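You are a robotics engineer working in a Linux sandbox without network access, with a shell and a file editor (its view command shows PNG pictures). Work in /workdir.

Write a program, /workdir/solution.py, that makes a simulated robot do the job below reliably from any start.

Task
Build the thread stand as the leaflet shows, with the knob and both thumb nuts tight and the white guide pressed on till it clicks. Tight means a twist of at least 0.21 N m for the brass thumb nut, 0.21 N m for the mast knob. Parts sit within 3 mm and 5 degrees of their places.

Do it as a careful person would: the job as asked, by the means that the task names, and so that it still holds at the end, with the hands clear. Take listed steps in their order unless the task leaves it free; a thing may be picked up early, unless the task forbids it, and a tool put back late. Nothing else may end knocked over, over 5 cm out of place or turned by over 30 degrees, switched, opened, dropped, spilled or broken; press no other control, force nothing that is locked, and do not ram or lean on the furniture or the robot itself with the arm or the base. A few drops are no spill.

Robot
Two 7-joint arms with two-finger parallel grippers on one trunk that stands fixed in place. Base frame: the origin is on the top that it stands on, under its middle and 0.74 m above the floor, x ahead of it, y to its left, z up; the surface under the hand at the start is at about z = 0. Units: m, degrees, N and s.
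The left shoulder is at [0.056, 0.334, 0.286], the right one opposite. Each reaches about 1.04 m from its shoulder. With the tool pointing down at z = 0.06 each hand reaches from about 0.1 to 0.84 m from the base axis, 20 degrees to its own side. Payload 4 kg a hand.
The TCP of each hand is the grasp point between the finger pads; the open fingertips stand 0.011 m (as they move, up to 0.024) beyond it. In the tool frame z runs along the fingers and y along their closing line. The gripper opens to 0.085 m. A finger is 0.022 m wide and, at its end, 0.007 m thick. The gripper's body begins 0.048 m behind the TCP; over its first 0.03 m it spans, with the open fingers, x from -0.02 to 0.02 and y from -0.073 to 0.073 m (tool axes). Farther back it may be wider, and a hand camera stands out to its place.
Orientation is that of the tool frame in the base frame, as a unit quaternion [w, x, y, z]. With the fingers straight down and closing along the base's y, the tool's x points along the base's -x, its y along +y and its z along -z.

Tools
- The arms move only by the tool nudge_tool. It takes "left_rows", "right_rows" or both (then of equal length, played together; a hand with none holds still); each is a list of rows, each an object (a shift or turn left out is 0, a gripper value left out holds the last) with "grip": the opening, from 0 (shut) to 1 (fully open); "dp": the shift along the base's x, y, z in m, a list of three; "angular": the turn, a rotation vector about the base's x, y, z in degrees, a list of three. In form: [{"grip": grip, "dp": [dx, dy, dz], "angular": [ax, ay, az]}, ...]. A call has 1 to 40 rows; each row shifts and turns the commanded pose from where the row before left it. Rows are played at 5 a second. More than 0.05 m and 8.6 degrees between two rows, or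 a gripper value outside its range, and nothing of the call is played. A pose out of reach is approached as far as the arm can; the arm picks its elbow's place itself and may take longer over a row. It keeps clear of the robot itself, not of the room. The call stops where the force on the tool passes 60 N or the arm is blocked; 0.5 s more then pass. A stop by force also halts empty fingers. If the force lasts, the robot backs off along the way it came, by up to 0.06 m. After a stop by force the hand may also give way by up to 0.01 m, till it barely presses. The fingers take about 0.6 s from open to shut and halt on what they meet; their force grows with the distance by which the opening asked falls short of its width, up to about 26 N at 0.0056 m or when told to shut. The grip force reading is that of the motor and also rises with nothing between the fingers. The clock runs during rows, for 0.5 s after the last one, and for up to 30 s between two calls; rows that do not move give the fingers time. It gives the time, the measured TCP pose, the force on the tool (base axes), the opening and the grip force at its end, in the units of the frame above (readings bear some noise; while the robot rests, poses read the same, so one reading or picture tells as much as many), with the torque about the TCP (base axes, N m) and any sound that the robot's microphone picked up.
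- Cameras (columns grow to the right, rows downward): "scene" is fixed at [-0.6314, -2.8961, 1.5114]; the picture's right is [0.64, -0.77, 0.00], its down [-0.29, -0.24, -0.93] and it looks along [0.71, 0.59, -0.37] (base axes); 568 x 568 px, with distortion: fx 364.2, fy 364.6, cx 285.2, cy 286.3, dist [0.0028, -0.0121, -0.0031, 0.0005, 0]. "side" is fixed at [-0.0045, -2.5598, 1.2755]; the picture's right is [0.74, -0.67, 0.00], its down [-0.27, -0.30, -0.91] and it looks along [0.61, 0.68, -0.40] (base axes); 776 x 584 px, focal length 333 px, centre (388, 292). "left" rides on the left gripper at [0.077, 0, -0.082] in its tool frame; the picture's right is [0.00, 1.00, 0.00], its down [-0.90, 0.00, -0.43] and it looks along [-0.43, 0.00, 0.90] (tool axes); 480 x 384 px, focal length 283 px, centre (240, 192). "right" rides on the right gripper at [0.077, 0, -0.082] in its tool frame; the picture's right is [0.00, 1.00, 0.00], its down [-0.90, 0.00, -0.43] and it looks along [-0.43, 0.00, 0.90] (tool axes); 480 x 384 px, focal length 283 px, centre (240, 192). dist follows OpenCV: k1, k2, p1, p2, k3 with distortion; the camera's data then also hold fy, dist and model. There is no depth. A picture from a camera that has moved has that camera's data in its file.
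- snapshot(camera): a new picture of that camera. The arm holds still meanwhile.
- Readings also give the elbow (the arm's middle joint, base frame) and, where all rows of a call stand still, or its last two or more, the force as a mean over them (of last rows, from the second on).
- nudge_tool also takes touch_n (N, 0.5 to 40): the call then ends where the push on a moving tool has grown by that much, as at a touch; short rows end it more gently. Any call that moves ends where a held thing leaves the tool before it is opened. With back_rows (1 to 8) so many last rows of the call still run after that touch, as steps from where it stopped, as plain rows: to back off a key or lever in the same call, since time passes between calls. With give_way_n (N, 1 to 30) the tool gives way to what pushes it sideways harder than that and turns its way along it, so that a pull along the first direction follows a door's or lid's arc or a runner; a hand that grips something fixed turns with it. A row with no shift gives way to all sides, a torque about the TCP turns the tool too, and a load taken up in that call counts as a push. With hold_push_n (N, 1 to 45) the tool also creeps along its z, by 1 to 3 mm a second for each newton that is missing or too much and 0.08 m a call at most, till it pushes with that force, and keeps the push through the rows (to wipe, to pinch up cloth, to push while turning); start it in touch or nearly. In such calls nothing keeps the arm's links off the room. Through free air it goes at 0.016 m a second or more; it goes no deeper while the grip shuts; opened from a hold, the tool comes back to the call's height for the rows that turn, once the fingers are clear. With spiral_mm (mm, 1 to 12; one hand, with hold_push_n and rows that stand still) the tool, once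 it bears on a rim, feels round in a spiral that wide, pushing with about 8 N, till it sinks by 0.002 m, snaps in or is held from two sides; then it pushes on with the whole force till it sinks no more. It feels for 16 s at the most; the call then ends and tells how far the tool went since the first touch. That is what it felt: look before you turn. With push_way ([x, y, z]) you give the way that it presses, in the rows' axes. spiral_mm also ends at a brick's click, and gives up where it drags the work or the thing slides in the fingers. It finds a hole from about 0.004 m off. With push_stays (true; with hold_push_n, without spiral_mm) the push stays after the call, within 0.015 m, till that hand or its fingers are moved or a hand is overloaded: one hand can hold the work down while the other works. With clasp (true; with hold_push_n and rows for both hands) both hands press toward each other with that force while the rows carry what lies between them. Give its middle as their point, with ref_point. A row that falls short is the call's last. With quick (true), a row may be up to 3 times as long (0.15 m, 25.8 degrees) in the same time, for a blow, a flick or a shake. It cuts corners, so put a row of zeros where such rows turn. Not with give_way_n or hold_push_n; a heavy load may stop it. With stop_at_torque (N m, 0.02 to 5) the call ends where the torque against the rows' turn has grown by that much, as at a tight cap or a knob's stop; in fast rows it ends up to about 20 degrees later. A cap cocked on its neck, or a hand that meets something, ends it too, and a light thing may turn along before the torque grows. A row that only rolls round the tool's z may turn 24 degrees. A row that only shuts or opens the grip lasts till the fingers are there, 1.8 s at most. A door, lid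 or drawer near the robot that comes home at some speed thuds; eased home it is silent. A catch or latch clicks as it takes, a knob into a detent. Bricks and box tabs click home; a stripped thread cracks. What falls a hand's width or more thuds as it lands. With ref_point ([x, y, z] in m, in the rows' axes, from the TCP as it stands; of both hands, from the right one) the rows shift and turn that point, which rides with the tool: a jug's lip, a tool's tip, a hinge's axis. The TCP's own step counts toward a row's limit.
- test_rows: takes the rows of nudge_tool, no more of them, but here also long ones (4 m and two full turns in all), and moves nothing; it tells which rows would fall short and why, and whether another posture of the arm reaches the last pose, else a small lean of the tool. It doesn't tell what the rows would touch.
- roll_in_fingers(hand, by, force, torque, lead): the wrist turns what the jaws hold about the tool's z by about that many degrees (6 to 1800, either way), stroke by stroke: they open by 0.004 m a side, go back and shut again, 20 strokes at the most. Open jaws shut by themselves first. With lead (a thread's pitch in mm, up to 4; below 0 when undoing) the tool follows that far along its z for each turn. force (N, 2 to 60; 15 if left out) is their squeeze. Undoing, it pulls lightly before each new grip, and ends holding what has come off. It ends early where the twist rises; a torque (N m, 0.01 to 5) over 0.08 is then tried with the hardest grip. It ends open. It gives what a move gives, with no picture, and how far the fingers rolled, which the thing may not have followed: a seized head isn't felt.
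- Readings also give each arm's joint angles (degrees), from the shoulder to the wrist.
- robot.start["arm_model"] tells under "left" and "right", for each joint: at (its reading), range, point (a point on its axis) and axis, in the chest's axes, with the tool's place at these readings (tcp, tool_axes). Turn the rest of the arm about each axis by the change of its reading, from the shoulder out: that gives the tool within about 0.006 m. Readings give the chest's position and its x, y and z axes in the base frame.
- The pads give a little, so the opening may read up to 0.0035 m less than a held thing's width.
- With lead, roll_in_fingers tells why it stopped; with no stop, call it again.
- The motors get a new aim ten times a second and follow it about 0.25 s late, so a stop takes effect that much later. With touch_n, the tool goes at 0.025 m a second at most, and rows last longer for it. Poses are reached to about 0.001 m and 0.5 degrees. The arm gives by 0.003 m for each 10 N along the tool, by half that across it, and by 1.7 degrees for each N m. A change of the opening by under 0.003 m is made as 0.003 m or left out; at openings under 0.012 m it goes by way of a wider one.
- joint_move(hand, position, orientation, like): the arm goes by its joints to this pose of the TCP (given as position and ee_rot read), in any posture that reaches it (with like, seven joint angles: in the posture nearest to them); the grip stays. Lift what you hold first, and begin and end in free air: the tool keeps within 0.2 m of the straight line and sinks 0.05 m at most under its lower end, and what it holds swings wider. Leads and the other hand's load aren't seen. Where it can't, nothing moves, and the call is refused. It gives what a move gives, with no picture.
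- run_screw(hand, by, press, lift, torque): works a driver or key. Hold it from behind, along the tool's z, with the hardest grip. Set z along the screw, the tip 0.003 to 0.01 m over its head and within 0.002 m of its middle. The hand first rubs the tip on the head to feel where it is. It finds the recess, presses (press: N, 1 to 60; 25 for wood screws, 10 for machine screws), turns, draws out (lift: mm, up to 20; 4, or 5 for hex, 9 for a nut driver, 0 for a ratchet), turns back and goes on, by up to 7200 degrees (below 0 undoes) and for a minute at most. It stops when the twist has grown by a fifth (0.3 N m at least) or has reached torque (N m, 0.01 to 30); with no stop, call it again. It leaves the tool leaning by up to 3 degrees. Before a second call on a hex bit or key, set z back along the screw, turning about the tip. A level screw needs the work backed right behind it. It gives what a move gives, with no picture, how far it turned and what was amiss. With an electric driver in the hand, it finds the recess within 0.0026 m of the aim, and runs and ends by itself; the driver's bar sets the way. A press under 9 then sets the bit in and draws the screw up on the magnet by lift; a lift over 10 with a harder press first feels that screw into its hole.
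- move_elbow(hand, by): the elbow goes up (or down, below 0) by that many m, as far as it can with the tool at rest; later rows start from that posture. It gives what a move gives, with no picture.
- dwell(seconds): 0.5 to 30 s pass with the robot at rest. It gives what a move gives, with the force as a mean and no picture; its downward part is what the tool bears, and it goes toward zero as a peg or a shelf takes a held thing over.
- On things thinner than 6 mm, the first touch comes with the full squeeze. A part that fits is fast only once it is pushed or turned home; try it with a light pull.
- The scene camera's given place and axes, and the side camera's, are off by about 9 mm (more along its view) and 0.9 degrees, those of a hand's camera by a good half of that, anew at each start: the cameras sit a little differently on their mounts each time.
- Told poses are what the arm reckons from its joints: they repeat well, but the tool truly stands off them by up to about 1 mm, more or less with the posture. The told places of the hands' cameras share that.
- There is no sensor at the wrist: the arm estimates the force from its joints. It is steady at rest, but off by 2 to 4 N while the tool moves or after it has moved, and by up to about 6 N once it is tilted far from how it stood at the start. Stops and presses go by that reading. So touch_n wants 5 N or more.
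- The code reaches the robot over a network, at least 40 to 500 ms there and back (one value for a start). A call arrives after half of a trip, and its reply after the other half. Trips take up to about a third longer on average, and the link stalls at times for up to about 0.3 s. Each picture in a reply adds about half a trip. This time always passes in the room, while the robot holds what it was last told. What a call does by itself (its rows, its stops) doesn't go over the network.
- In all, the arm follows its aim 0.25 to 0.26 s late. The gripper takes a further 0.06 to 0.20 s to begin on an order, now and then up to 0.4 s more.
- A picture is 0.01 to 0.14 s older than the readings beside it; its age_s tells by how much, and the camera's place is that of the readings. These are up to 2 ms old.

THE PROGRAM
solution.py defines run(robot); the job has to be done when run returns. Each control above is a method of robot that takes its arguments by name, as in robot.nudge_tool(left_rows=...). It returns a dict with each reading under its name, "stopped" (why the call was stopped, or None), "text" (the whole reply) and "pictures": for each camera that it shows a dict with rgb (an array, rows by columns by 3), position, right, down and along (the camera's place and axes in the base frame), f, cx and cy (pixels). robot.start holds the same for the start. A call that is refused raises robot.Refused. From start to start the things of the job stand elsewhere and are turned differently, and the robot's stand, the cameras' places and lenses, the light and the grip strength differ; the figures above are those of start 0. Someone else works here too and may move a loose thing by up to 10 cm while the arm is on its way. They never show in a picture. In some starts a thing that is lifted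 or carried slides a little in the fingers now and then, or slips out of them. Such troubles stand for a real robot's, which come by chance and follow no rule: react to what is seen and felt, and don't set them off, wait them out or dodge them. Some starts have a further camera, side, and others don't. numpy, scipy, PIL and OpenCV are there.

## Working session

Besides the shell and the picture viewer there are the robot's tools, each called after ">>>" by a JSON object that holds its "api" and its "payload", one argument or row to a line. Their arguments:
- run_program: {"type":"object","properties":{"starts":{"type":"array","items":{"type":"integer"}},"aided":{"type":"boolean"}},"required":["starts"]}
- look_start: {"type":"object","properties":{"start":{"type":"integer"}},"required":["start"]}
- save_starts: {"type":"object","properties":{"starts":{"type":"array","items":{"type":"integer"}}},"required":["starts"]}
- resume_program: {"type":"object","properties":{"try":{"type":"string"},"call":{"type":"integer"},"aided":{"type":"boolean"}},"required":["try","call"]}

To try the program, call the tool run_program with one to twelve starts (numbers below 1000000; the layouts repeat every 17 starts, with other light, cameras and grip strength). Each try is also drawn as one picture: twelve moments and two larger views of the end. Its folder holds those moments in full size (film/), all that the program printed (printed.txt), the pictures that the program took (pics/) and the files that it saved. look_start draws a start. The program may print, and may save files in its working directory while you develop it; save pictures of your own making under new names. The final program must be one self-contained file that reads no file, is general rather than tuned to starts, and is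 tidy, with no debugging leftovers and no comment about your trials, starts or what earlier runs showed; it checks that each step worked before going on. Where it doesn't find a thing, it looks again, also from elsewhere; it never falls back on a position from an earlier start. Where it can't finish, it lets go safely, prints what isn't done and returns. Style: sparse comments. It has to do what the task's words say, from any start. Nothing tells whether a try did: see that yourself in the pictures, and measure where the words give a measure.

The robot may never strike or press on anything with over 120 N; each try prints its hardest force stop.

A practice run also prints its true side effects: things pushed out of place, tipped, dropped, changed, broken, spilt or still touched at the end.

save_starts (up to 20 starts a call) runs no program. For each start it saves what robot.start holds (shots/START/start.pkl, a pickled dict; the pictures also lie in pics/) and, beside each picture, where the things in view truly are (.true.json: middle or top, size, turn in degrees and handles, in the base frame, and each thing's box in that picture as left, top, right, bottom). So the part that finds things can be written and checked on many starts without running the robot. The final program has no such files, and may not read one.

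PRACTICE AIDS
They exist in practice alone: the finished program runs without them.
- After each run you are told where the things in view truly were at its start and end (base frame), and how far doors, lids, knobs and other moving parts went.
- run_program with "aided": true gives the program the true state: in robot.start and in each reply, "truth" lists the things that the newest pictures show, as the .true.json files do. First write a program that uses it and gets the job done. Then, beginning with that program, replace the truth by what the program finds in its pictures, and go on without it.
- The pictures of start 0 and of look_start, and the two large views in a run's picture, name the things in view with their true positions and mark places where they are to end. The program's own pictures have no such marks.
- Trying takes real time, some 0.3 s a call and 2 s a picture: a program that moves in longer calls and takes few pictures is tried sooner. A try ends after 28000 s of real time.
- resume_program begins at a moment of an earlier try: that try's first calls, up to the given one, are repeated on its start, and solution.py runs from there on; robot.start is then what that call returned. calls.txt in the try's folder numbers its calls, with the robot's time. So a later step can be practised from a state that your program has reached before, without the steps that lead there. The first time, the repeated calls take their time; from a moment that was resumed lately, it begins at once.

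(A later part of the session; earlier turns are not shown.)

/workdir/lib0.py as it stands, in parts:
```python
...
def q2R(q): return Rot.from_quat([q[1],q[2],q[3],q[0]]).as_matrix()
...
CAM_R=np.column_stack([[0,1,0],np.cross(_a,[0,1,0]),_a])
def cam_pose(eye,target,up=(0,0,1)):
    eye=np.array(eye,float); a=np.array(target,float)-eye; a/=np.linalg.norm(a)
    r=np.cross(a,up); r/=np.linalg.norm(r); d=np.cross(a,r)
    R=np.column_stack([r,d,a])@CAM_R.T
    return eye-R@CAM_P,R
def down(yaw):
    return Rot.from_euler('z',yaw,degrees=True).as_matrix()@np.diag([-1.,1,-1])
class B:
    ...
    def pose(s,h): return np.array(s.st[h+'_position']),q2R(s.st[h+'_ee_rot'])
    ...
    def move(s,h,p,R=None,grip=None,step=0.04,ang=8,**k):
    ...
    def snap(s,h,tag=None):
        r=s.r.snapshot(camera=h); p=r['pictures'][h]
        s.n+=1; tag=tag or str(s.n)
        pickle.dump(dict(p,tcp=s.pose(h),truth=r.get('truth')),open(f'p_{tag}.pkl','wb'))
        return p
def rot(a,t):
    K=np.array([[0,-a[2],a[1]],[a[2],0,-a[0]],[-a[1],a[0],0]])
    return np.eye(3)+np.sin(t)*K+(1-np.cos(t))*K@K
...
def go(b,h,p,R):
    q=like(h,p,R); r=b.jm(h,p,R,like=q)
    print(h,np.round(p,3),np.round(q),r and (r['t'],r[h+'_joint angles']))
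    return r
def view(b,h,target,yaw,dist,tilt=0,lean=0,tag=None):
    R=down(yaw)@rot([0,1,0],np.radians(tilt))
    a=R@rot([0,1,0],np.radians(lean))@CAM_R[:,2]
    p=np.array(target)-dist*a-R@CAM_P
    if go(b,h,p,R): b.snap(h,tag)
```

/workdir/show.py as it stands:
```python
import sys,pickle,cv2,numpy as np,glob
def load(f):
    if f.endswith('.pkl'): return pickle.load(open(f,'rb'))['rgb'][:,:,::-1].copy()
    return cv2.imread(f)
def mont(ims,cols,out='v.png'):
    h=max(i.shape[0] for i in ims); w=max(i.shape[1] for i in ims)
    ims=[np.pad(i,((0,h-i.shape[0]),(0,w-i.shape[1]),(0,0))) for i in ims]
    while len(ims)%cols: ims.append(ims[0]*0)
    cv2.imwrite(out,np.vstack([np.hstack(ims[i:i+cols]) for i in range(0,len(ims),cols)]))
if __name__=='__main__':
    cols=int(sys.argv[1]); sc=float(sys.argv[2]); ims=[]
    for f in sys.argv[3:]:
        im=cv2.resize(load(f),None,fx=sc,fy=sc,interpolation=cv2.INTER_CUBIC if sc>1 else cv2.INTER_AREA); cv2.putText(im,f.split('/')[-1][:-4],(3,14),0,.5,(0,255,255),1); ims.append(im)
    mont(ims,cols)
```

View /workdir/v.png

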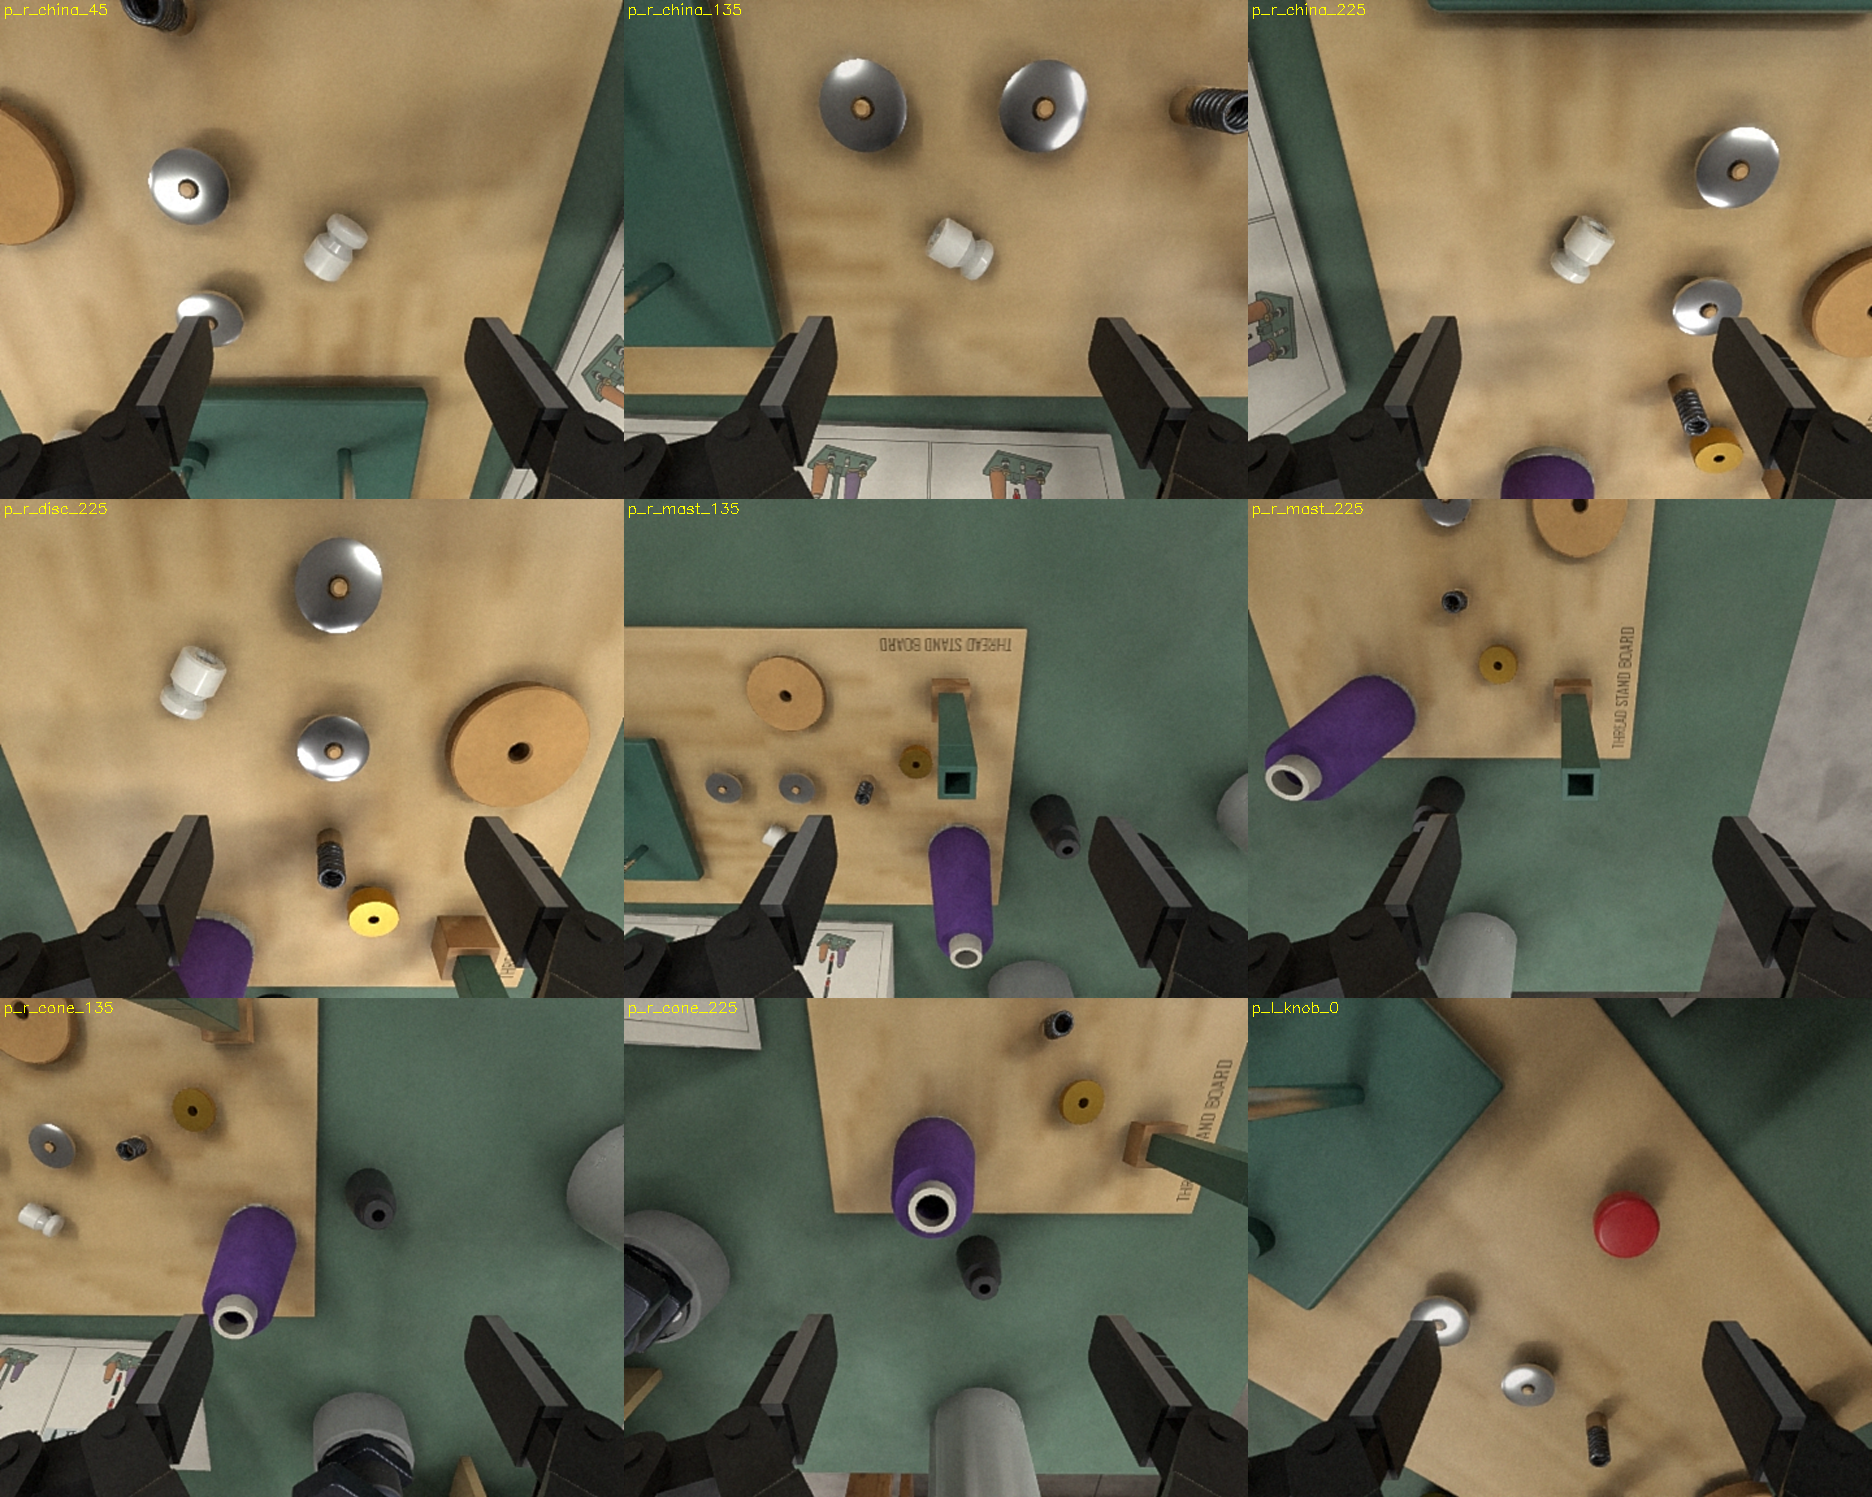

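```bash
cd /workdir; cat > t1.py <<'E'
from lib0 import *
import glob
np.set_printoptions(precision=4,suppress=True,linewidth=150)
for f in sorted(glob.glob('runs/003_start0/p_*.pkl'))[::3]:
    p=pickle.load(open(f,'rb')); t,R=p['tcp']
    C=np.column_stack([p['right'],p['down'],p['along']])
    print(f[16:].ljust(24),R.T@(p['position']-t),Rot.from_matrix(CAM_R.T@R.T@C).as_rotvec(degrees=True),p['f'],p['cx'],p['age_s'])
for s in [0,1,2,3,5,6]:
    d=pickle.load(open(f'shots/{s}/start.pkl','rb'))
    for h in('left','right'):
        p=d['pictures'][h]; t=np.array(d[h+'_position']); R=q2R(d[h+'_ee_rot'])
        C=np.column_stack([p['right'],p['down'],p['along']])
        print(s,h,R.T@(p['position']-t),Rot.from_matrix(CAM_R.T@R.T@C).as_rotvec(degrees=True),p['f'],p['cx'],list(p))
E
python3 t1.py
```

```text
p_l_arm_135.pkl          [ 0.0785  0.0001 -0.0811] [ 0.1648 -0.0707  0.0735] 282.9 240.0 0.039
p_l_base_180.pkl         [ 0.0785  0.0003 -0.081 ] [ 0.0568 -0.0935  0.0545] 282.9 240.0 0.034
p_l_knob_0.pkl           [ 0.0784 -0.0001 -0.0807] [ 0.0844 -0.0324  0.0333] 282.9 240.0 0.037
p_r_base_135.pkl         [ 0.0767 -0.001  -0.0814] [ 0.0363 -0.023   0.0636] 282.9 240.0 0.045
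p_r_base_45.pkl          [ 0.0763 -0.0009 -0.0818] [-0.0828 -0.0724  0.0597] 282.9 240.0 0.025
p_r_china_45.pkl         [ 0.0763 -0.0009 -0.082 ] [ 0.005  -0.0532  0.0043] 282.9 240.0 0.019
p_r_disc_135.pkl         [ 0.0761 -0.0012 -0.0816] [ 0.0723 -0.1147  0.0419] 282.9 240.0 0.042
p_r_mast_135.pkl         [ 0.0762 -0.0011 -0.0816] [ 0.1092 -0.0845 -0.0101] 282.9 240.0 0.043
p_r_near_135.pkl         [ 0.0765 -0.001  -0.0819] [ 0.1202 -0.0674  0.0203] 282.9 240.0 0.04
p_r_tilt_225_25.pkl      [ 0.0762 -0.0008 -0.0817] [ 0.0998 -0.0575  0.1363] 282.9 240.0 0.027
0 left [ 0.0787  0.0002 -0.0809] [ 0.0531 -0.0163  0.1547] 282.9 240.0 ['position', 'right', 'down', 'along', 'f', 'cx', 'cy', 'age_s', 'rgb']
0 right [ 0.076  -0.0011 -0.0816] [ 0.0128 -0.0196  0.0583] 282.9 240.0 ['position', 'right', 'down', 'along', 'f', 'cx', 'cy', 'age_s', 'rgb']
1 left [ 0.0785  0.0003 -0.0807] [ 0.0768 -0.0055 -0.0012] 282.9 240.0 ['position', 'right', 'down', 'along', 'f', 'cx', 'cy', 'age_s', 'rgb']
1 right [ 0.0763 -0.0008 -0.0814] [ 0.1256 -0.0402  0.0451] 282.9 240.0 ['position', 'right', 'down', 'along', 'f', 'cx', 'cy', 'age_s', 'rgb']
2 left [ 0.0788  0.0003 -0.0806] [ 0.0111  0.0568 -0.1214] 282.9 240.0 ['position', 'right', 'down', 'along', 'f', 'cx', 'cy', 'age_s', 'rgb']
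2 right [ 0.0764 -0.001  -0.0818] [ 0.0384  0.0765 -0.0859] 282.9 240.0 ['position', 'right', 'down', 'along', 'f', 'cx', 'cy', 'age_s', 'rgb']
3 left [ 0.0786  0.     -0.081 ] [ 0.1024  0.0445 -0.0234] 282.9 240.0 ['position', 'right', 'down', 'along', 'f', 'cx', 'cy', 'age_s', 'rgb']
3 right [ 0.0761 -0.0011 -0.0814] [0.0948 0.023  0.0081] 282.9 240.0 ['position', 'right', 'down', 'along', 'f', 'cx', 'cy', 'age_s', 'rgb']
5 left [ 0.0785  0.0002 -0.0807] [0.0247 0.0274 0.115 ] 282.9 240.0 ['position', 'right', 'down', 'along', 'f', 'cx', 'cy', 'age_s', 'rgb']
5 right [ 0.0765 -0.0011 -0.0816] [ 0.0059 -0.0209  0.0279] 282.9 240.0 ['position', 'right', 'down', 'along', 'f', 'cx', 'cy', 'age_s', 'rgb']
6 left [ 0.0787  0.     -0.0809] [ 0.0966 -0.0336  0.0344] 282.9 240.0 ['position', 'right', 'down', 'along', 'f', 'cx', 'cy', 'age_s', 'rgb']
6 right [ 0.0764 -0.0011 -0.0818] [ 0.1273 -0.0051 -0.0081] 282.9 240.0 ['position', 'right', 'down', 'along', 'f', 'cx', 'cy', 'age_s', 'rgb']
```

```bash
cd /workdir; cat > crop.py <<'E'
import sys,cv2
from show import *
# usage: cols size file:x,y,w ...
cols=int(sys.argv[1]); S=int(sys.argv[2]); ims=[]
for a in sys.argv[3:]:
    f,r=a.split(':'); x,y,w=map(int,r.split(','))
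    im=np.pad(load(f),((200,200),(200,200),(0,0)))[200+y-w//2:200+y+w//2,200+x-w//2:200+x+w//2]
    ims.append(cv2.resize(im,(S,S),interpolation=cv2.INTER_CUBIC))
mont(ims,cols)
E
R=runs/003_start0; python3 crop.py 4 400 $R/p_r_near_135.pkl:130,160,80 $R/p_r_near_135.pkl:355,180,80 $R/p_r_near_135.pkl:255,175,50 $R/p_r_near_225.pkl:270,270,70 $R/p_r_china_225.pkl:258,192,70 $R/p_r_disc_225.pkl:150,140,70 $R/p_r_disc_225.pkl:270,295,100 $R/p_r_disc_225.pkl:260,65,90  $R/p_r_near_135.pkl:50,195,70 $R/p_r_near_135.pkl:55,295,60 $R/p_r_mast_135.pkl:330,250,70 runs/002_start0/p_5.pkl:165,365,60
```

```text
(no output)
```

View /workdir/v.png

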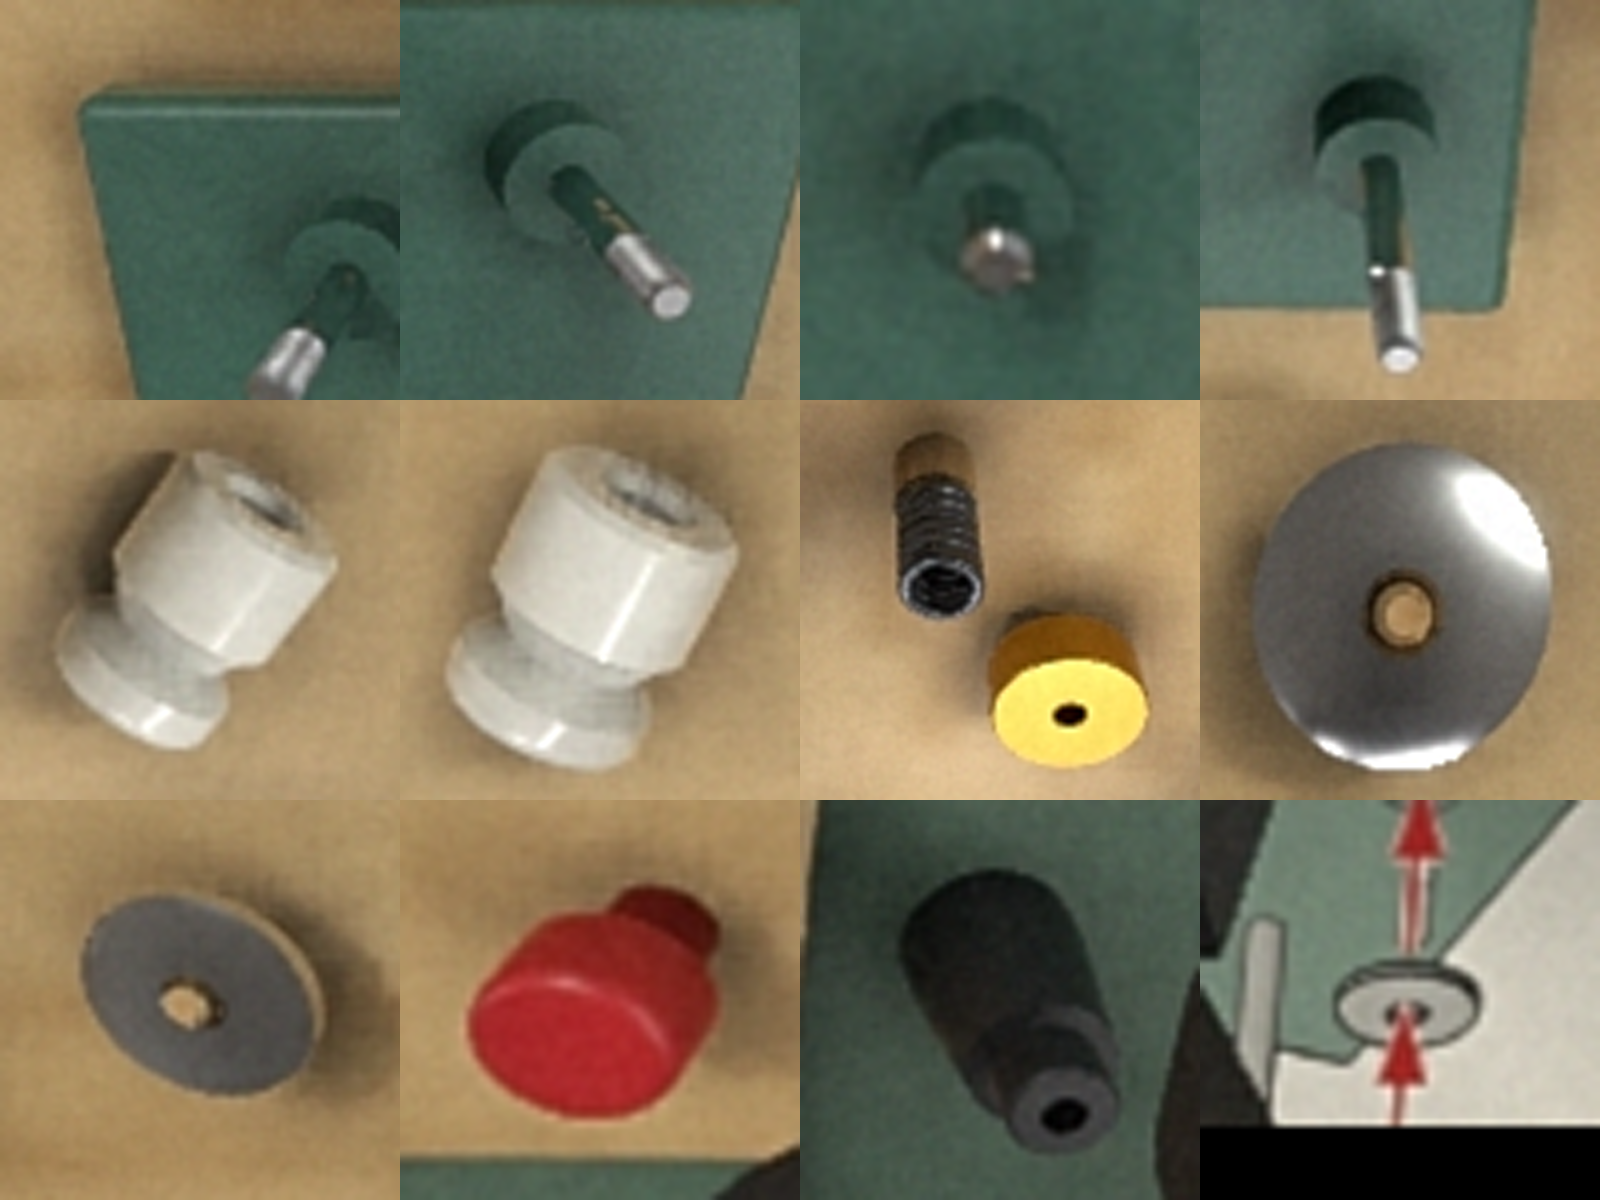

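```bash
cd /workdir; cat > vis0.py <<'E'
from lib0 import *
from scipy.optimize import least_squares
from scipy.ndimage import map_coordinates
import glob
np.set_printoptions(precision=4,suppress=True,linewidth=170)
def ortho(M):
    U,_,V=np.linalg.svd(M); return U@V
class Cam:
    def __init__(s,p,fix=np.zeros(6)):
        s.p=p; s.rgb=p['rgb']; s.f=p['f']; s.c=np.array([p['cx'],p['cy']])-0.5
        s.R0=ortho(np.column_stack([p['right'],p['down'],p['along']])); s.t0=np.array(p['position']); s.set(fix)
    def set(s,fix):
        s.t=s.t0+s.R0@fix[:3]; s.R=s.R0@Rot.from_rotvec(fix[3:6]).as_matrix(); return s
    def proj(s,P):
        q=(np.asarray(P)-s.t)@s.R; return s.f*q[...,:2]/q[...,2:]+s.c
    def ray(s,uv):
        uv=np.asarray(uv,float); d=np.concatenate([(uv-s.c)/s.f,np.ones(uv.shape[:-1]+(1,))],-1)@s.R.T
        return d/np.linalg.norm(d,axis=-1,keepdims=True)
    def onz(s,uv,z):
        d=s.ray(uv); return s.t+d*((z-s.t[2])/d[...,2:])
def Rz(a): return rot([0,0,1],a)
def plate_edges(cam,pose,a=.105,b=.075,z0=.009,z1=.019,r=.002,n=40):
    R=Rz(pose[2]); o=np.array([pose[0],pose[1],pose[3]]); out=[];nr=[]
    for nx,ny,h,l in((1,0,a,b),(-1,0,a,b),(0,1,b,a),(0,-1,b,a)):
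        N=R@[nx,ny,0]; T=R@[-ny,nx,0]; mid=o+N*(h-r)
        side=(cam.t-mid)@N>0
        mid=mid+[0,0,(z0+r) if side else (z1-r)]
        m=np.cross(T,cam.t-mid); m/=np.linalg.norm(m); m*=np.sign(m@N)
        P=mid+r*m+np.linspace(-l+.008,l-.008,n)[:,None]*T
        out.append(P); nr.append(np.tile(m,(n,1)))
    return np.vstack(out),np.vstack(nr)
def sample(img,uv):
    sh=uv.shape[:-1]; u=uv.reshape(-1,2).astype(np.float32)
    return np.stack([map_coordinates(img[...,k],[u[:,1],u[:,0]],order=1,mode='nearest') for k in range(img.shape[2])],-1).reshape(sh+(img.shape[2],))
def find_plate_edges(cam,P,N,w):
    uv=cam.proj(P); n=cam.proj(P+1e-3*N)-uv; 
    t=np.roll(uv,-1,0)-uv; t[39::40]=t[38::40]; t/=np.linalg.norm(t,axis=1)[:,None]; n2=np.c_[t[:,1],-t[:,0]]; n=n2*np.sign((n2*n).sum(1))[:,None]
    s=np.arange(-w-4,w+4.01,.5); img=cam.rgb.astype(np.float32)
    prof=sum(sample(img,uv[:,None]+s[None,:,None]*n[:,None]+k*t[:,None]) for k in(-1.5,-.5,.5,1.5))/4
    d=prof[...,0]-prof[...,1]
    g=d[:,4:]-d[:,:-4]; g=g[:,6:-6]; k=g.argmax(1)+8; i=np.arange(len(k))
    inn=prof[i,k-6]; out=prof[i,k+6]
    ok=(inn[:,1]>inn[:,0]*1.15)&(out[:,0]>out[:,1]*1.08)&(out[:,1]>out[:,2]*1.15)&(out[:,0]>70)
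    idx=k[:,None]+np.arange(-5,6); seg=d[i[:,None],idx]; gr=np.maximum(np.diff(seg,axis=1),0)**2
    pos=(gr*(s[idx][:,1:]-.25)).sum(1)/(gr.sum(1)+1e-9)
    e=uv+pos[:,None]*n
    ok&=(e>5).all(1)&(e<[474,378]).all(1)
    return e,n,ok
def calibrate(cams,pose,free=False,verbose=True):
    x=np.r_[np.zeros(6),pose,0,0,0,0]
    def geo(x,c): return plate_edges(c,np.r_[x[6:9],x[9]],a=.105+x[11],b=.075+x[12])
    for w in(22,8,3,2):
        obs=[]
        for c in cams:
            c.set(x[:6]); obs.append(find_plate_edges(c,*geo(x,c),w))
        def res(x):
            r=[]
            for c,(e,n,ok) in zip(cams,obs):
                c.set(x[:6]); P,_=geo(x,c); r.append((((c.proj(P)-e)*n).sum(1)+x[10])[ok])
            return np.r_[np.concatenate(r),x[9]/(1e-4 if not free else 1e-2),x[10]*1,x[11:13]/(1e-5 if not free else 1e-2)]
        s=least_squares(res,x,loss='soft_l1',f_scale=.3,x_scale=[1e-3]*10+[.3,1e-3,1e-3]); x=s.x
    res(x)
    if verbose:
        print('fix',x[:3]*1e3,np.degrees(x[3:6]),'pose',x[6:8],np.degrees(x[8]),'dz',x[9]*1e3,'bias',x[10],'size',x[11:]*1e3)
        for c,(e,n,ok) in zip(cams,obs):
            P,_=geo(x,c); r=((c.proj(P)-e)*n).sum(1)+x[10]
            print('   ',[(int(o.sum()),round(float(np.median(q[o])),2) if o.any() else None) for q,o in zip(r.reshape(4,-1),ok.reshape(4,-1))],round(float(np.std(r[ok])),2))
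    return x
def L(f,fix=np.zeros(6)): return Cam(pickle.load(open(f,'rb')),fix)
E
cat > t2.py <<'E'
from vis0 import *
R='runs/003_start0/'
X={}
for pat in('p_r_base*','p_r_[bnt]*','p_l_base*'):
  for free in(False,True):
    cams=[L(f) for f in sorted(glob.glob(R+pat))]
    x=calibrate(cams,[0.509,0.127,np.radians(45)],free)
    if not free: X[pat[2]]=x
pickle.dump(X,open('cal0.pkl','wb'))
E
python3 t2.py
```

```text
fix [ 0.6421 -3.2688 -2.0168] [-0.5009 -1.9309  3.1348] pose [0.5093 0.1274] 41.2105875359137 dz 7.167851025105594e-05 bias -0.7955406655357048 size [ 0. -0.]
    [(37, 0.01), (40, -0.08), (40, 0.24), (34, -0.21)] 0.23
    [(40, 0.05), (40, 0.15), (37, 0.25), (40, 0.14)] 0.15
    [(40, 0.0), (35, 0.04), (40, -0.02), (40, -0.14)] 0.12
    [(40, 0.04), (36, 0.13), (40, -0.08), (38, 0.23)] 0.17
    [(35, -0.25), (40, -0.16), (40, -0.37), (40, -0.04)] 0.16
fix [ -2.1329  -3.7371 -36.5554] [-0.4417 -1.4419  2.237 ] pose [0.5093 0.1274] 42.22058456396524 dz -2.876115914629793 bias -0.8223791877146474 size [13.8369  9.925 ]
    [(37, 0.03), (40, -0.08), (40, 0.15), (35, -0.09)] 0.21
    [(40, 0.01), (40, 0.15), (37, 0.19), (40, 0.21)] 0.15
    [(40, 0.0), (34, 0.01), (40, 0.06), (40, -0.21)] 0.15
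    [(40, 0.09), (36, 0.07), (40, -0.14), (37, 0.21)] 0.17
    [(36, -0.27), (40, -0.11), (40, -0.28), (40, -0.07)] 0.13
fix [-7.5011 -2.0882 -4.5275] [-0.5471 -0.2645  0.0987] pose [0.5093 0.1274] 44.64864121793413 dz 2.430892711624725 bias -0.6473888277517336 size [ 0.0021 -0.0028]
    [(37, -0.08), (40, -0.19), (40, 0.42), (35, -0.23)] 0.32
    [(40, 0.05), (40, 0.06), (36, 0.18), (40, 0.23)] 0.15
    [(40, 0.01), (34, 0.01), (40, -0.06), (40, -0.1)] 0.11
    [(40, 0.08), (36, 0.1), (40, -0.01), (38, 0.11)] 0.15
    [(35, -0.36), (40, -0.07), (40, -0.28), (40, -0.11)] 0.15
    [(28, 0.09), (24, 0.07), (35, 0.25), (40, 1.05)] 0.44
    [(40, -0.12), (29, 0.08), (31, 0.07), (40, -0.01)] 0.13
    [(32, 0.16), (40, -0.09), (28, 0.08), (40, 0.08)] 0.15
    [(40, -0.23), (40, -0.03), (40, -0.17), (40, -0.24)] 0.13
fix [-7.5194 -1.9647 -5.0027] [-0.5492 -0.2597  0.072 ] pose [0.5093 0.1274] 44.673856290983395 dz 2.800149941995769 bias -0.6593284226194888 size [0.1063 0.0064]
    [(37, -0.05), (40, -0.13), (40, 0.35), (35, -0.25)] 0.29
    [(40, 0.07), (40, 0.12), (36, 0.18), (40, 0.14)] 0.13
    [(40, -0.0), (34, 0.06), (40, -0.08), (40, -0.15)] 0.13
    [(40, 0.1), (36, 0.16), (40, -0.1), (38, 0.1)] 0.16
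    [(35, -0.32), (40, -0.02), (40, -0.31), (40, -0.16)] 0.16
    [(28, 0.13), (24, 0.13), (35, 0.24), (40, 0.97)] 0.4
    [(40, -0.12), (29, 0.12), (31, -0.01), (40, -0.05)] 0.14
    [(32, 0.2), (40, -0.08), (28, -0.01), (40, 0.05)] 0.16
    [(40, -0.04), (40, -0.11), (40, -0.18), (40, -0.29)] 0.13
fix [-18.1025   0.3666   3.5401] [ 0.201   2.518  -6.0721] pose [0.5094 0.127 ] 51.57664420751599 dz 0.00012185625056309388 bias -0.6759739457786649 size [ 0.0001 -0.0002]
    [(37, -0.11), (40, -0.05), (40, 0.0), (33, -0.14)] 0.15
    [(40, -0.06), (36, -0.03), (37, 0.05), (40, -0.05)] 0.14
    [(40, 0.15), (35, 0.23), (40, -0.03), (40, 0.05)] 0.15
    [(35, -0.02), (40, -0.05), (38, 0.01), (40, 0.1)] 0.13
fix [-16.5118  -0.1922  -9.4237] [ 0.0769  2.0904 -5.124 ] pose [0.5094 0.127 ] 50.53388346301329 dz 0.4087282498605746 bias -0.03319727254766214 size [3.5585 2.3073]
    [(37, -0.08), (40, -0.05), (40, -0.01), (33, -0.14)] 0.14
    [(40, -0.04), (36, -0.02), (37, 0.06), (40, -0.04)] 0.15
    [(40, 0.17), (35, 0.22), (40, -0.05), (40, 0.04)] 0.15
    [(36, -0.02), (40, -0.02), (38, -0.0), (40, 0.1)] 0.12
```

```bash
cd /workdir; cat > tt2.py <<'E'
import json,glob,numpy as np,cv2
S=[0,1,2,3,5,6,8,9,10,11,12,13,15,16]
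from collections import defaultdict
D=defaultdict(list); k=np.sqrt(.5)
im=np.full((700,1400,3),255,np.uint8)
def px(u,v): return (int(700+u*1100),int(350-v*1100))
col={'cone holder':(0,0,0),'cork pad':(80,150,200),'purple yarn cone':(160,0,130),'orange yarn cone':(0,110,255),'china guide':(200,200,0),'mast knob':(0,0,255),'brass thumb nut':(0,200,200)}
for s in S:
    t=json.load(open(f'shots/{s}/pics/000_left.true.json'))['things']
    g=[o for o in t if o['name']=='guide arm'][0]['centre']; c=np.array(g[:2])+[-.0858,.0863]
    print(s,c.round(3),end=' | ')
    for o in t+[dict(name='trunk',centre=[0,0],size=[.02],tilt=0),dict(name='rsh',centre=[.06,-.33],size=[.1],tilt=0),dict(name='lsh',centre=[.06,.33],size=[.1],tilt=0)]:
        d=np.array(o['centre'][:2])-c; u,v=k*(d[0]+d[1]),k*(d[1]-d[0])
        D[o['name']].append((round(u,4),round(v,4)))
        if 'leaflet' in o['name'] or 'base' in o['name']: continue
        cv2.circle(im,px(u,v),int(o['size'][0]*550) if 'arm' not in o['name'] else 5,col.get(o['name'],(128,128,128)),1 if o['tilt']<45 else 3)
        if o['name'] in col: cv2.putText(im,str(s),px(u-.005,v-.004),0,.4,col[o['name']])
cv2.rectangle(im,px(-.105,-.075),px(.105,.075),(0,128,0),2)
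cv2.imwrite('v.png',im)
for n in('tension disc','tension spring','green mast','silver mast','guide arm'):
    a=np.array(D[n]); 
    for u in sorted(set(np.round(a[:,0]*20))): print(n,a[np.round(a[:,0]*20)==u].mean(0))
E
python3 tt2.py
```

```text
0 [0.509 0.127] | 1 [0.509 0.127] | 2 [0.509 0.127] | 3 [0.474 0.092] | 5 [0.439 0.127] | 6 [0.474 0.092] | 8 [0.474 0.092] | 9 [0.474 0.162] | 10 [0.474 0.092] | 11 [0.474 0.092] | 12 [0.439 0.127] | 13 [0.474 0.162] | 15 [0.474 0.092] | 16 [0.474 0.162] | tension disc [-0.21728333 -0.03178333]
tension disc [-0.15525833 -0.03184167]
tension disc [ 0.15465 -0.03175]
tension disc [ 0.2166 -0.0318]
tension spring [-0.2754 -0.0319]
tension spring [ 0.27464167 -0.03184167]
green mast [-0.3451 -0.1099]
silver mast [ 0.3443 -0.1097]
guide arm [-0.0004 -0.1217]
```

View /workdir/v.png

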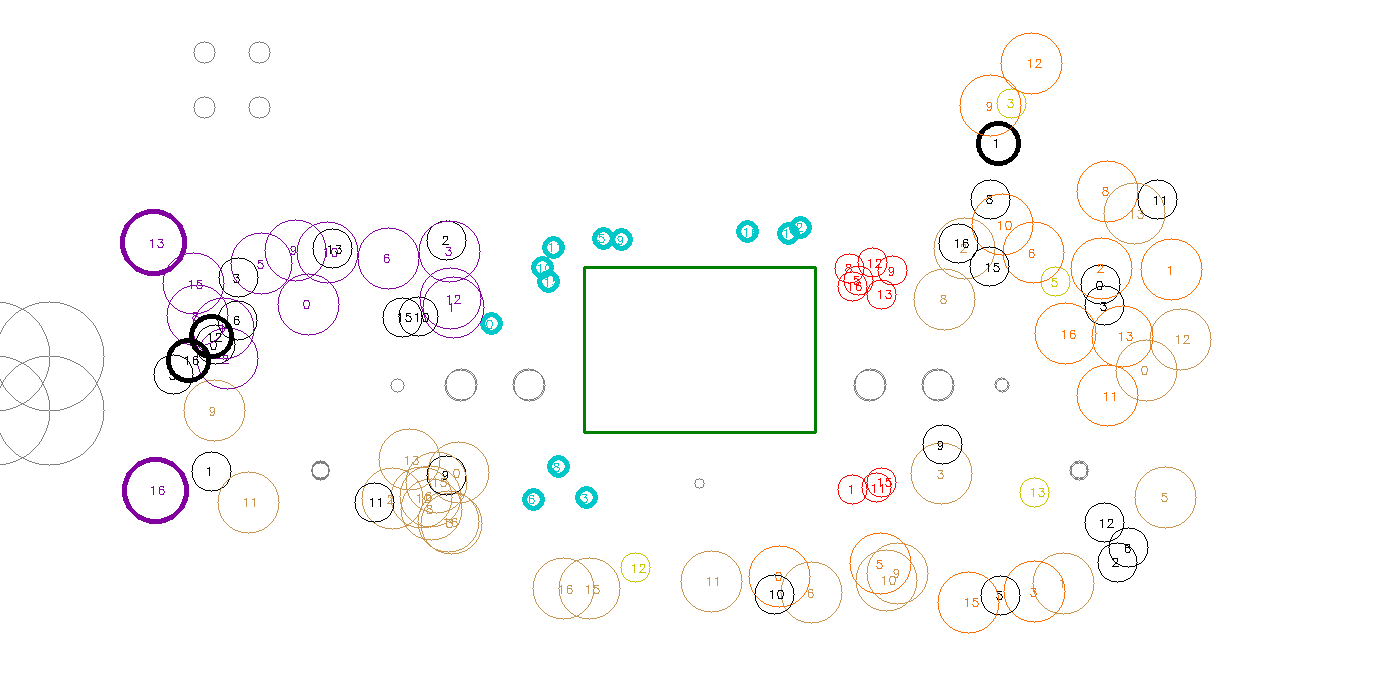

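```bash
cd /workdir
cat >> lib0.py <<'E'
def aim(b,h,target,azim,elev,dist,tag,roll=0):
    """camera looks toward azim, down by elev, camera on top of the hand"""
    a=np.array([np.cos(np.radians(elev))*np.cos(np.radians(azim)),np.cos(np.radians(elev))*np.sin(np.radians(azim)),-np.sin(np.radians(elev))])
    up=np.array([np.cos(np.radians(azim)),np.sin(np.radians(azim)),0])*np.sin(np.radians(elev))+[0,0,np.cos(np.radians(elev))]
    p,R=cam_pose(np.array(target)-dist*a,target,rot(a,np.radians(roll))@up)
    if go(b,h,p,R): b.snap(h,tag)
E
cat lib0.py > solution.py; cat >> solution.py <<'E'
def run(robot):
    b=B(robot)
    c=np.array([0.509,0.127,0.03]); v=np.array([-0.7071,0.7071,0]); u=np.array([0.7071,0.7071,0])
    b.move('right',b.pose('right')[0]+[0,0,.06])
    go(b,'left',[0.40,0.58,0.38],down(36))
    aim(b,'right',c,45,90,0.27,'r_c1')
    aim(b,'right',c,45,60,0.27,'r_c2')
    aim(b,'right',c,90,55,0.25,'r_c3')
    aim(b,'right',c-.03*v,100,35,0.22,'r_c4')
    aim(b,'right',c-.04*v+.01*u,110,45,0.17,'r_c5')
    aim(b,'right',c,135,75,0.27,'r_c6')
    aim(b,'right',c,180,80,0.3,'r_c7')
    view(b,'right',c,135,0.36,tag='r_c8')
    view(b,'right',c+.1*u,135,0.36,tag='r_c9')
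    view(b,'right',c-.1*u,135,0.36,tag='r_c10')
    aim(b,'right',[0.05,0,.15],150,55,0.35,'r_trunk')
    aim(b,'right',[0.2,-0.14,.04],170,70,0.3,'r_corner')
    go(b,'right',[0.35,-0.35,0.33],down(90))
    go(b,'left',[0.55,0.35,0.36],down(180))
    aim(b,'left',c,0,90,0.3,'l_c1')
    aim(b,'left',c,-45,70,0.3,'l_c2')
    aim(b,'left',c,-90,70,0.3,'l_c3')
    aim(b,'left',[0.6,0.55,0.05],30,80,0.4,'l_box1')
    aim(b,'left',[0.45,0.6,0.05],70,75,0.42,'l_box2')
    aim(b,'left',[0.8,0.35,0.05],0,75,0.36,'l_far1')
    aim(b,'left',[0.831,0.293,0.14],0,50,0.17,'l_mast1')
    aim(b,'left',[0.831,0.293,0.14],-30,40,0.15,'l_mast2')
    aim(b,'left',[0.831,0.293,0.14],20,80,0.17,'l_mast3')
    aim(b,'left',[0.77,0.41,0.03],10,60,0.2,'l_pad1')
    aim(b,'left',[0.73,0.11,0.03],-20,65,0.27,'l_nut1')
E
```

```text
(no output)
```

>>> {"api": "run_program", "payload": {
  "starts": [0],
  "aided": true
}}

```text
start 0: the program ran to its end; ended at 207 s after 48 calls; force stops 0; side effects: none; picture: runs/004_start0/film.png
truly, at the start (base frame, m): cone holder middle [0.194, -0.181, 0.027], turned -156.0 degrees; cork pad middle [0.433, -0.107, 0.014], turned 45.0 degrees; tension disc middle [0.422, -0.005, 0.021], turned 45.0 degrees; tension disc middle [0.378, -0.049, 0.021], turned 45.0 degrees; purple yarn cone middle [0.228, -0.095, 0.065], turned -38.0 degrees; tension spring middle [0.337, -0.09, 0.028], turned 45.0 degrees; cork pad middle [0.809, 0.401, 0.013], turned 61.0 degrees; tension disc middle [0.641, 0.214, 0.021], turned 45.0 degrees; cone holder middle [0.725, 0.427, 0.036], turned -26.0 degrees; tension disc middle [0.685, 0.258, 0.021], turned 45.0 degrees; tension spring middle [0.726, 0.299, 0.028], turned 45.0 degrees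; green mast middle [0.343, -0.194, 0.075], turned 45.0 degrees; orange yarn cone middle [0.706, 0.033, 0.056], turned -78.0 degrees; silver mast middle [0.831, 0.293, 0.079], turned 45.0 degrees; guide arm middle [0.595, 0.041, 0.022], turned 45.0 degrees; china guide middle [0.358, 0.01, 0.018], turned 122.0 degrees
truly, at the end (base frame, m): cone holder middle [0.194, -0.181, 0.027], turned -156.0 degrees; cork pad middle [0.433, -0.107, 0.014], turned 45.0 degrees; tension disc middle [0.422, -0.005, 0.021], turned 45.0 degrees; tension disc middle [0.378, -0.049, 0.021], turned 45.0 degrees; purple yarn cone middle [0.228, -0.095, 0.065], turned -38.0 degrees; tension disc middle [0.641, 0.214, 0.021], turned 45.0 degrees; tension spring middle [0.726, 0.299, 0.028], turned 45.0 degrees; green mast middle [0.343, -0.194, 0.075], turned 45.0 degrees; orange yarn cone middle [0.706, 0.033, 0.056], turned -78.0 degrees; silver mast middle [0.831, 0.293, 0.079], turned 45.0 degrees; guide arm middle [0.595, 0.041, 0.022], turned 45.0 degrees; china guide middle [0.358, 0.01, 0.018], turned 122.0 degrees; brass thumb nut middle [0.324, -0.137, 0.016], turned -147.0 degrees; brass thumb nut middle [0.825, 0.18, 0.007], turned 22.0 degrees; thread stand base middle [0.509, 0.127, 0.054], turned 45.0 degrees; thread stand board middle [0.523, 0.113, 0.015], turned 45.0 degrees
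 (52.2, [1.1, 74.3, -2.5, 79.7, -77.4, 82.9, 153.7])
right [0.568 0.041 0.05 ] [  9.  76.   0.  63. -69.  82. 139.] (53.9, [8.5, 75.7, -1.1, 63.2, -68.2, 81.8, 139.2])
right [0.562 0.074 0.178] [ 22.  66.   0.  32. -37.  98. 113.] (56.4, [22.2, 65.9, 0.6, 32.0, -37.7, 98.5, 113.1])
REFUSED it found no way there; nothing moved
right [0.576 0.127 0.214] [ 33.  76.   0.   5. -24. 128. 137.] None
right [0.564 0.072 0.273] [ 39.  52.   0.  31.  -0.  97. -84.] (67.3, [38.7, 52.1, 0.9, 30.9, -0.6, 96.9, -83.5])
REFUSED it found no way there; nothing moved
right [0.635 0.142 0.273] [ 39.  66.   0.   5.  -0. 109. -84.] None
right [0.494 0.001 0.273] [ 37.  34.   0.  66.  -0.  80. -82.] (69.8, [37.4, 33.9, 0.3, 65.7, -0.1, 80.3, -82.4])
right [ 0.195 -0.084  0.329] [ 17.  20.   0. 110. -40.  98. 145.] (82.2, [15.2, 20.1, -2.1, 109.6, -39.6, 98.1, 144.7])
right [ 0.297 -0.157  0.21 ] [ 17.  34.   0.  97. -19.  91. 160.] (84.2, [14.3, 34.6, -2.9, 96.8, -17.6, 90.7, 159.2])
right [ 0.35 -0.35  0.33] [ -4.  -2.   0. 105.   0.  78. -86.] (97.4, [1.2, -2.4, 4.9, 104.6, 0.4, 77.8, -86.3])
left [0.55 0.35 0.36] [-2. 25.  0. 65.  0. 90.  2.] (107.1, [-3.4, 24.7, -1.6, 65.1, 0.7, 90.1, 2.0])
left [0.475 0.127 0.223] [ 36.  14.   0. 114.  27.  34. -56.] (110.8, [34.1, 13.7, -1.8, 114.0, 27.3, 34.3, -56.2])
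left [0.44  0.196 0.2  ] [  -6.   12.    0.  142. -100.   34.  142.] (121.7, [-5.2, 11.7, 0.9, 141.7, -98.4, 34.3, 141.1])
left [0.509 0.225 0.2  ] [-14.  34.   0. 100. -48.  69. 132.] (125.2, [-15.1, 34.1, -0.6, 99.9, -47.6, 68.6, 131.7])
left [0.527 0.508 0.332] [-16.   5.   0. 108.  15.  34. -24.] (133.9, [-12.1, 4.5, 4.1, 108.1, 14.0, 33.7, -23.0])
left [0.411 0.493 0.343] [  5.  -0.   0. 115.  45.  63. -96.] (138.5, [2.3, -0.6, -2.6, 114.4, 44.9, 62.3, -95.2])
left [0.702 0.35  0.285] [-3. 23.  0. 96. -5. 21.  6.] (144.6, [-3.3, 23.3, -0.9, 95.5, -3.0, 21.0, 4.7])
left [0.764 0.293 0.166] [   5.   45.    0.  111.  173.   42. -177.] (153.8, [-14.0, 49.5, -28.3, 110.3, 161.4, 46.1, -149.5])
left [0.784 0.32  0.141] [ -17.   58.    0.   98. -126.   60.  160.] (171.4, [-15.8, 58.4, 1.8, 98.0, -125.9, 61.7, 159.5])
left [0.789 0.278 0.196] [ 11.  44.   0.  73.  31.  36. -53.] (182.9, [12.4, 43.7, 1.9, 73.0, 29.0, 35.6, -51.1])
left [0.695 0.397 0.093] [  -3.   47.    0.  119.  172.   41. -178.] (190.3, [-21.5, 50.8, -25.6, 118.2, 158.9, 46.3, -151.7])
left [0.636 0.144 0.163] [  16.   33.    0.  121. -173.   24.  176.] (206.9, [31.4, 33.3, 20.6, 121.4, -153.5, 27.1, 151.1])
```

```bash
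cd /workdir; R=runs/004_start0; grep -h -o "{'name': 'thread stand board[^}]*}" -r $R/printed.txt | head -1; python3 -c "
import pickle,glob
seen={}
for f in glob.glob('$R/*.pkl'):
    for o in pickle.load(open(f,'rb'))['truth'] or []: seen[o['name']]=o
for n in seen:
    if 'stand' in n or n not in ('cone holder','cork pad','tension disc'): print(seen[n])
"; python3 show.py 4 1 $R/p_r_{c4,c5,trunk,corner}.pkl $R/p_l_{box1,box2,far1,mast1,mast2,mast3,pad1,nut1}.pkl
```

```text
{'name': 'purple yarn cone', 'centre': [0.228, -0.095, 0.065], 'size': [0.058, 0.058, 0.112], 'yaw': -38.0, 'tilt': 0, 'foot_top_z': [0.009, 0.121]}
{'name': 'tension spring', 'centre': [0.726, 0.299, 0.028], 'size': [0.014, 0.014, 0.018], 'yaw': 45.0, 'tilt': 0, 'foot_top_z': [0.019, 0.037]}
{'name': 'green mast', 'centre': [0.343, -0.194, 0.075], 'size': [0.018, 0.018, 0.13], 'yaw': 45.0, 'tilt': 0, 'foot_top_z': [0.01, 0.14]}
{'name': 'orange yarn cone', 'centre': [0.706, 0.033, 0.056], 'size': [0.058, 0.058, 0.112], 'yaw': -78.0, 'tilt': 0, 'foot_top_z': [0.0, 0.112]}
{'name': 'silver mast', 'centre': [0.831, 0.293, 0.079], 'size': [0.018, 0.018, 0.138], 'yaw': 45.0, 'tilt': 0, 'foot_top_z': [0.01, 0.148]}
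{'name': 'guide arm', 'centre': [0.595, 0.041, 0.022], 'size': [0.154, 0.022, 0.01], 'yaw': 45.0, 'tilt': 0, 'foot_top_z': [0.017, 0.027]}
{'name': 'china guide', 'centre': [0.358, 0.01, 0.018], 'size': [0.018, 0.018, 0.024], 'yaw': 122.0, 'tilt': 90, 'foot_top_z': [0.009, 0.027]}
{'name': 'mast knob', 'centre': [0.585, 0.304, 0.021], 'size': [0.028, 0.028, 0.024], 'yaw': -117.0, 'tilt': 0, 'foot_top_z': [0.009, 0.033]}
{'name': 'brass thumb nut', 'centre': [0.324, -0.137, 0.016], 'size': [0.028, 0.028, 0.014], 'yaw': -147.0, 'tilt': 0, 'foot_top_z': [0.009, 0.023]}
{'name': 'thread stand base', 'centre': [0.509, 0.127, 0.054], 'size': [0.21, 0.15, 0.089], 'yaw': 45.0, 'tilt': 0, 'foot_top_z': [0.009, 0.098]}
{'name': 'thread stand leaflet', 'centre': [0.286, 0.248, 0.133], 'size': [0.42, 0.193, 0.265], 'yaw': 43.0, 'tilt': 0, 'foot_top_z': [0.0, 0.265]}
{'name': 'thread stand board', 'centre': [0.523, 0.113, 0.015], 'size': [0.8, 0.28, 0.03], 'yaw': 45.0, 'tilt': 0, 'foot_top_z': [0.0, 0.03]}
```

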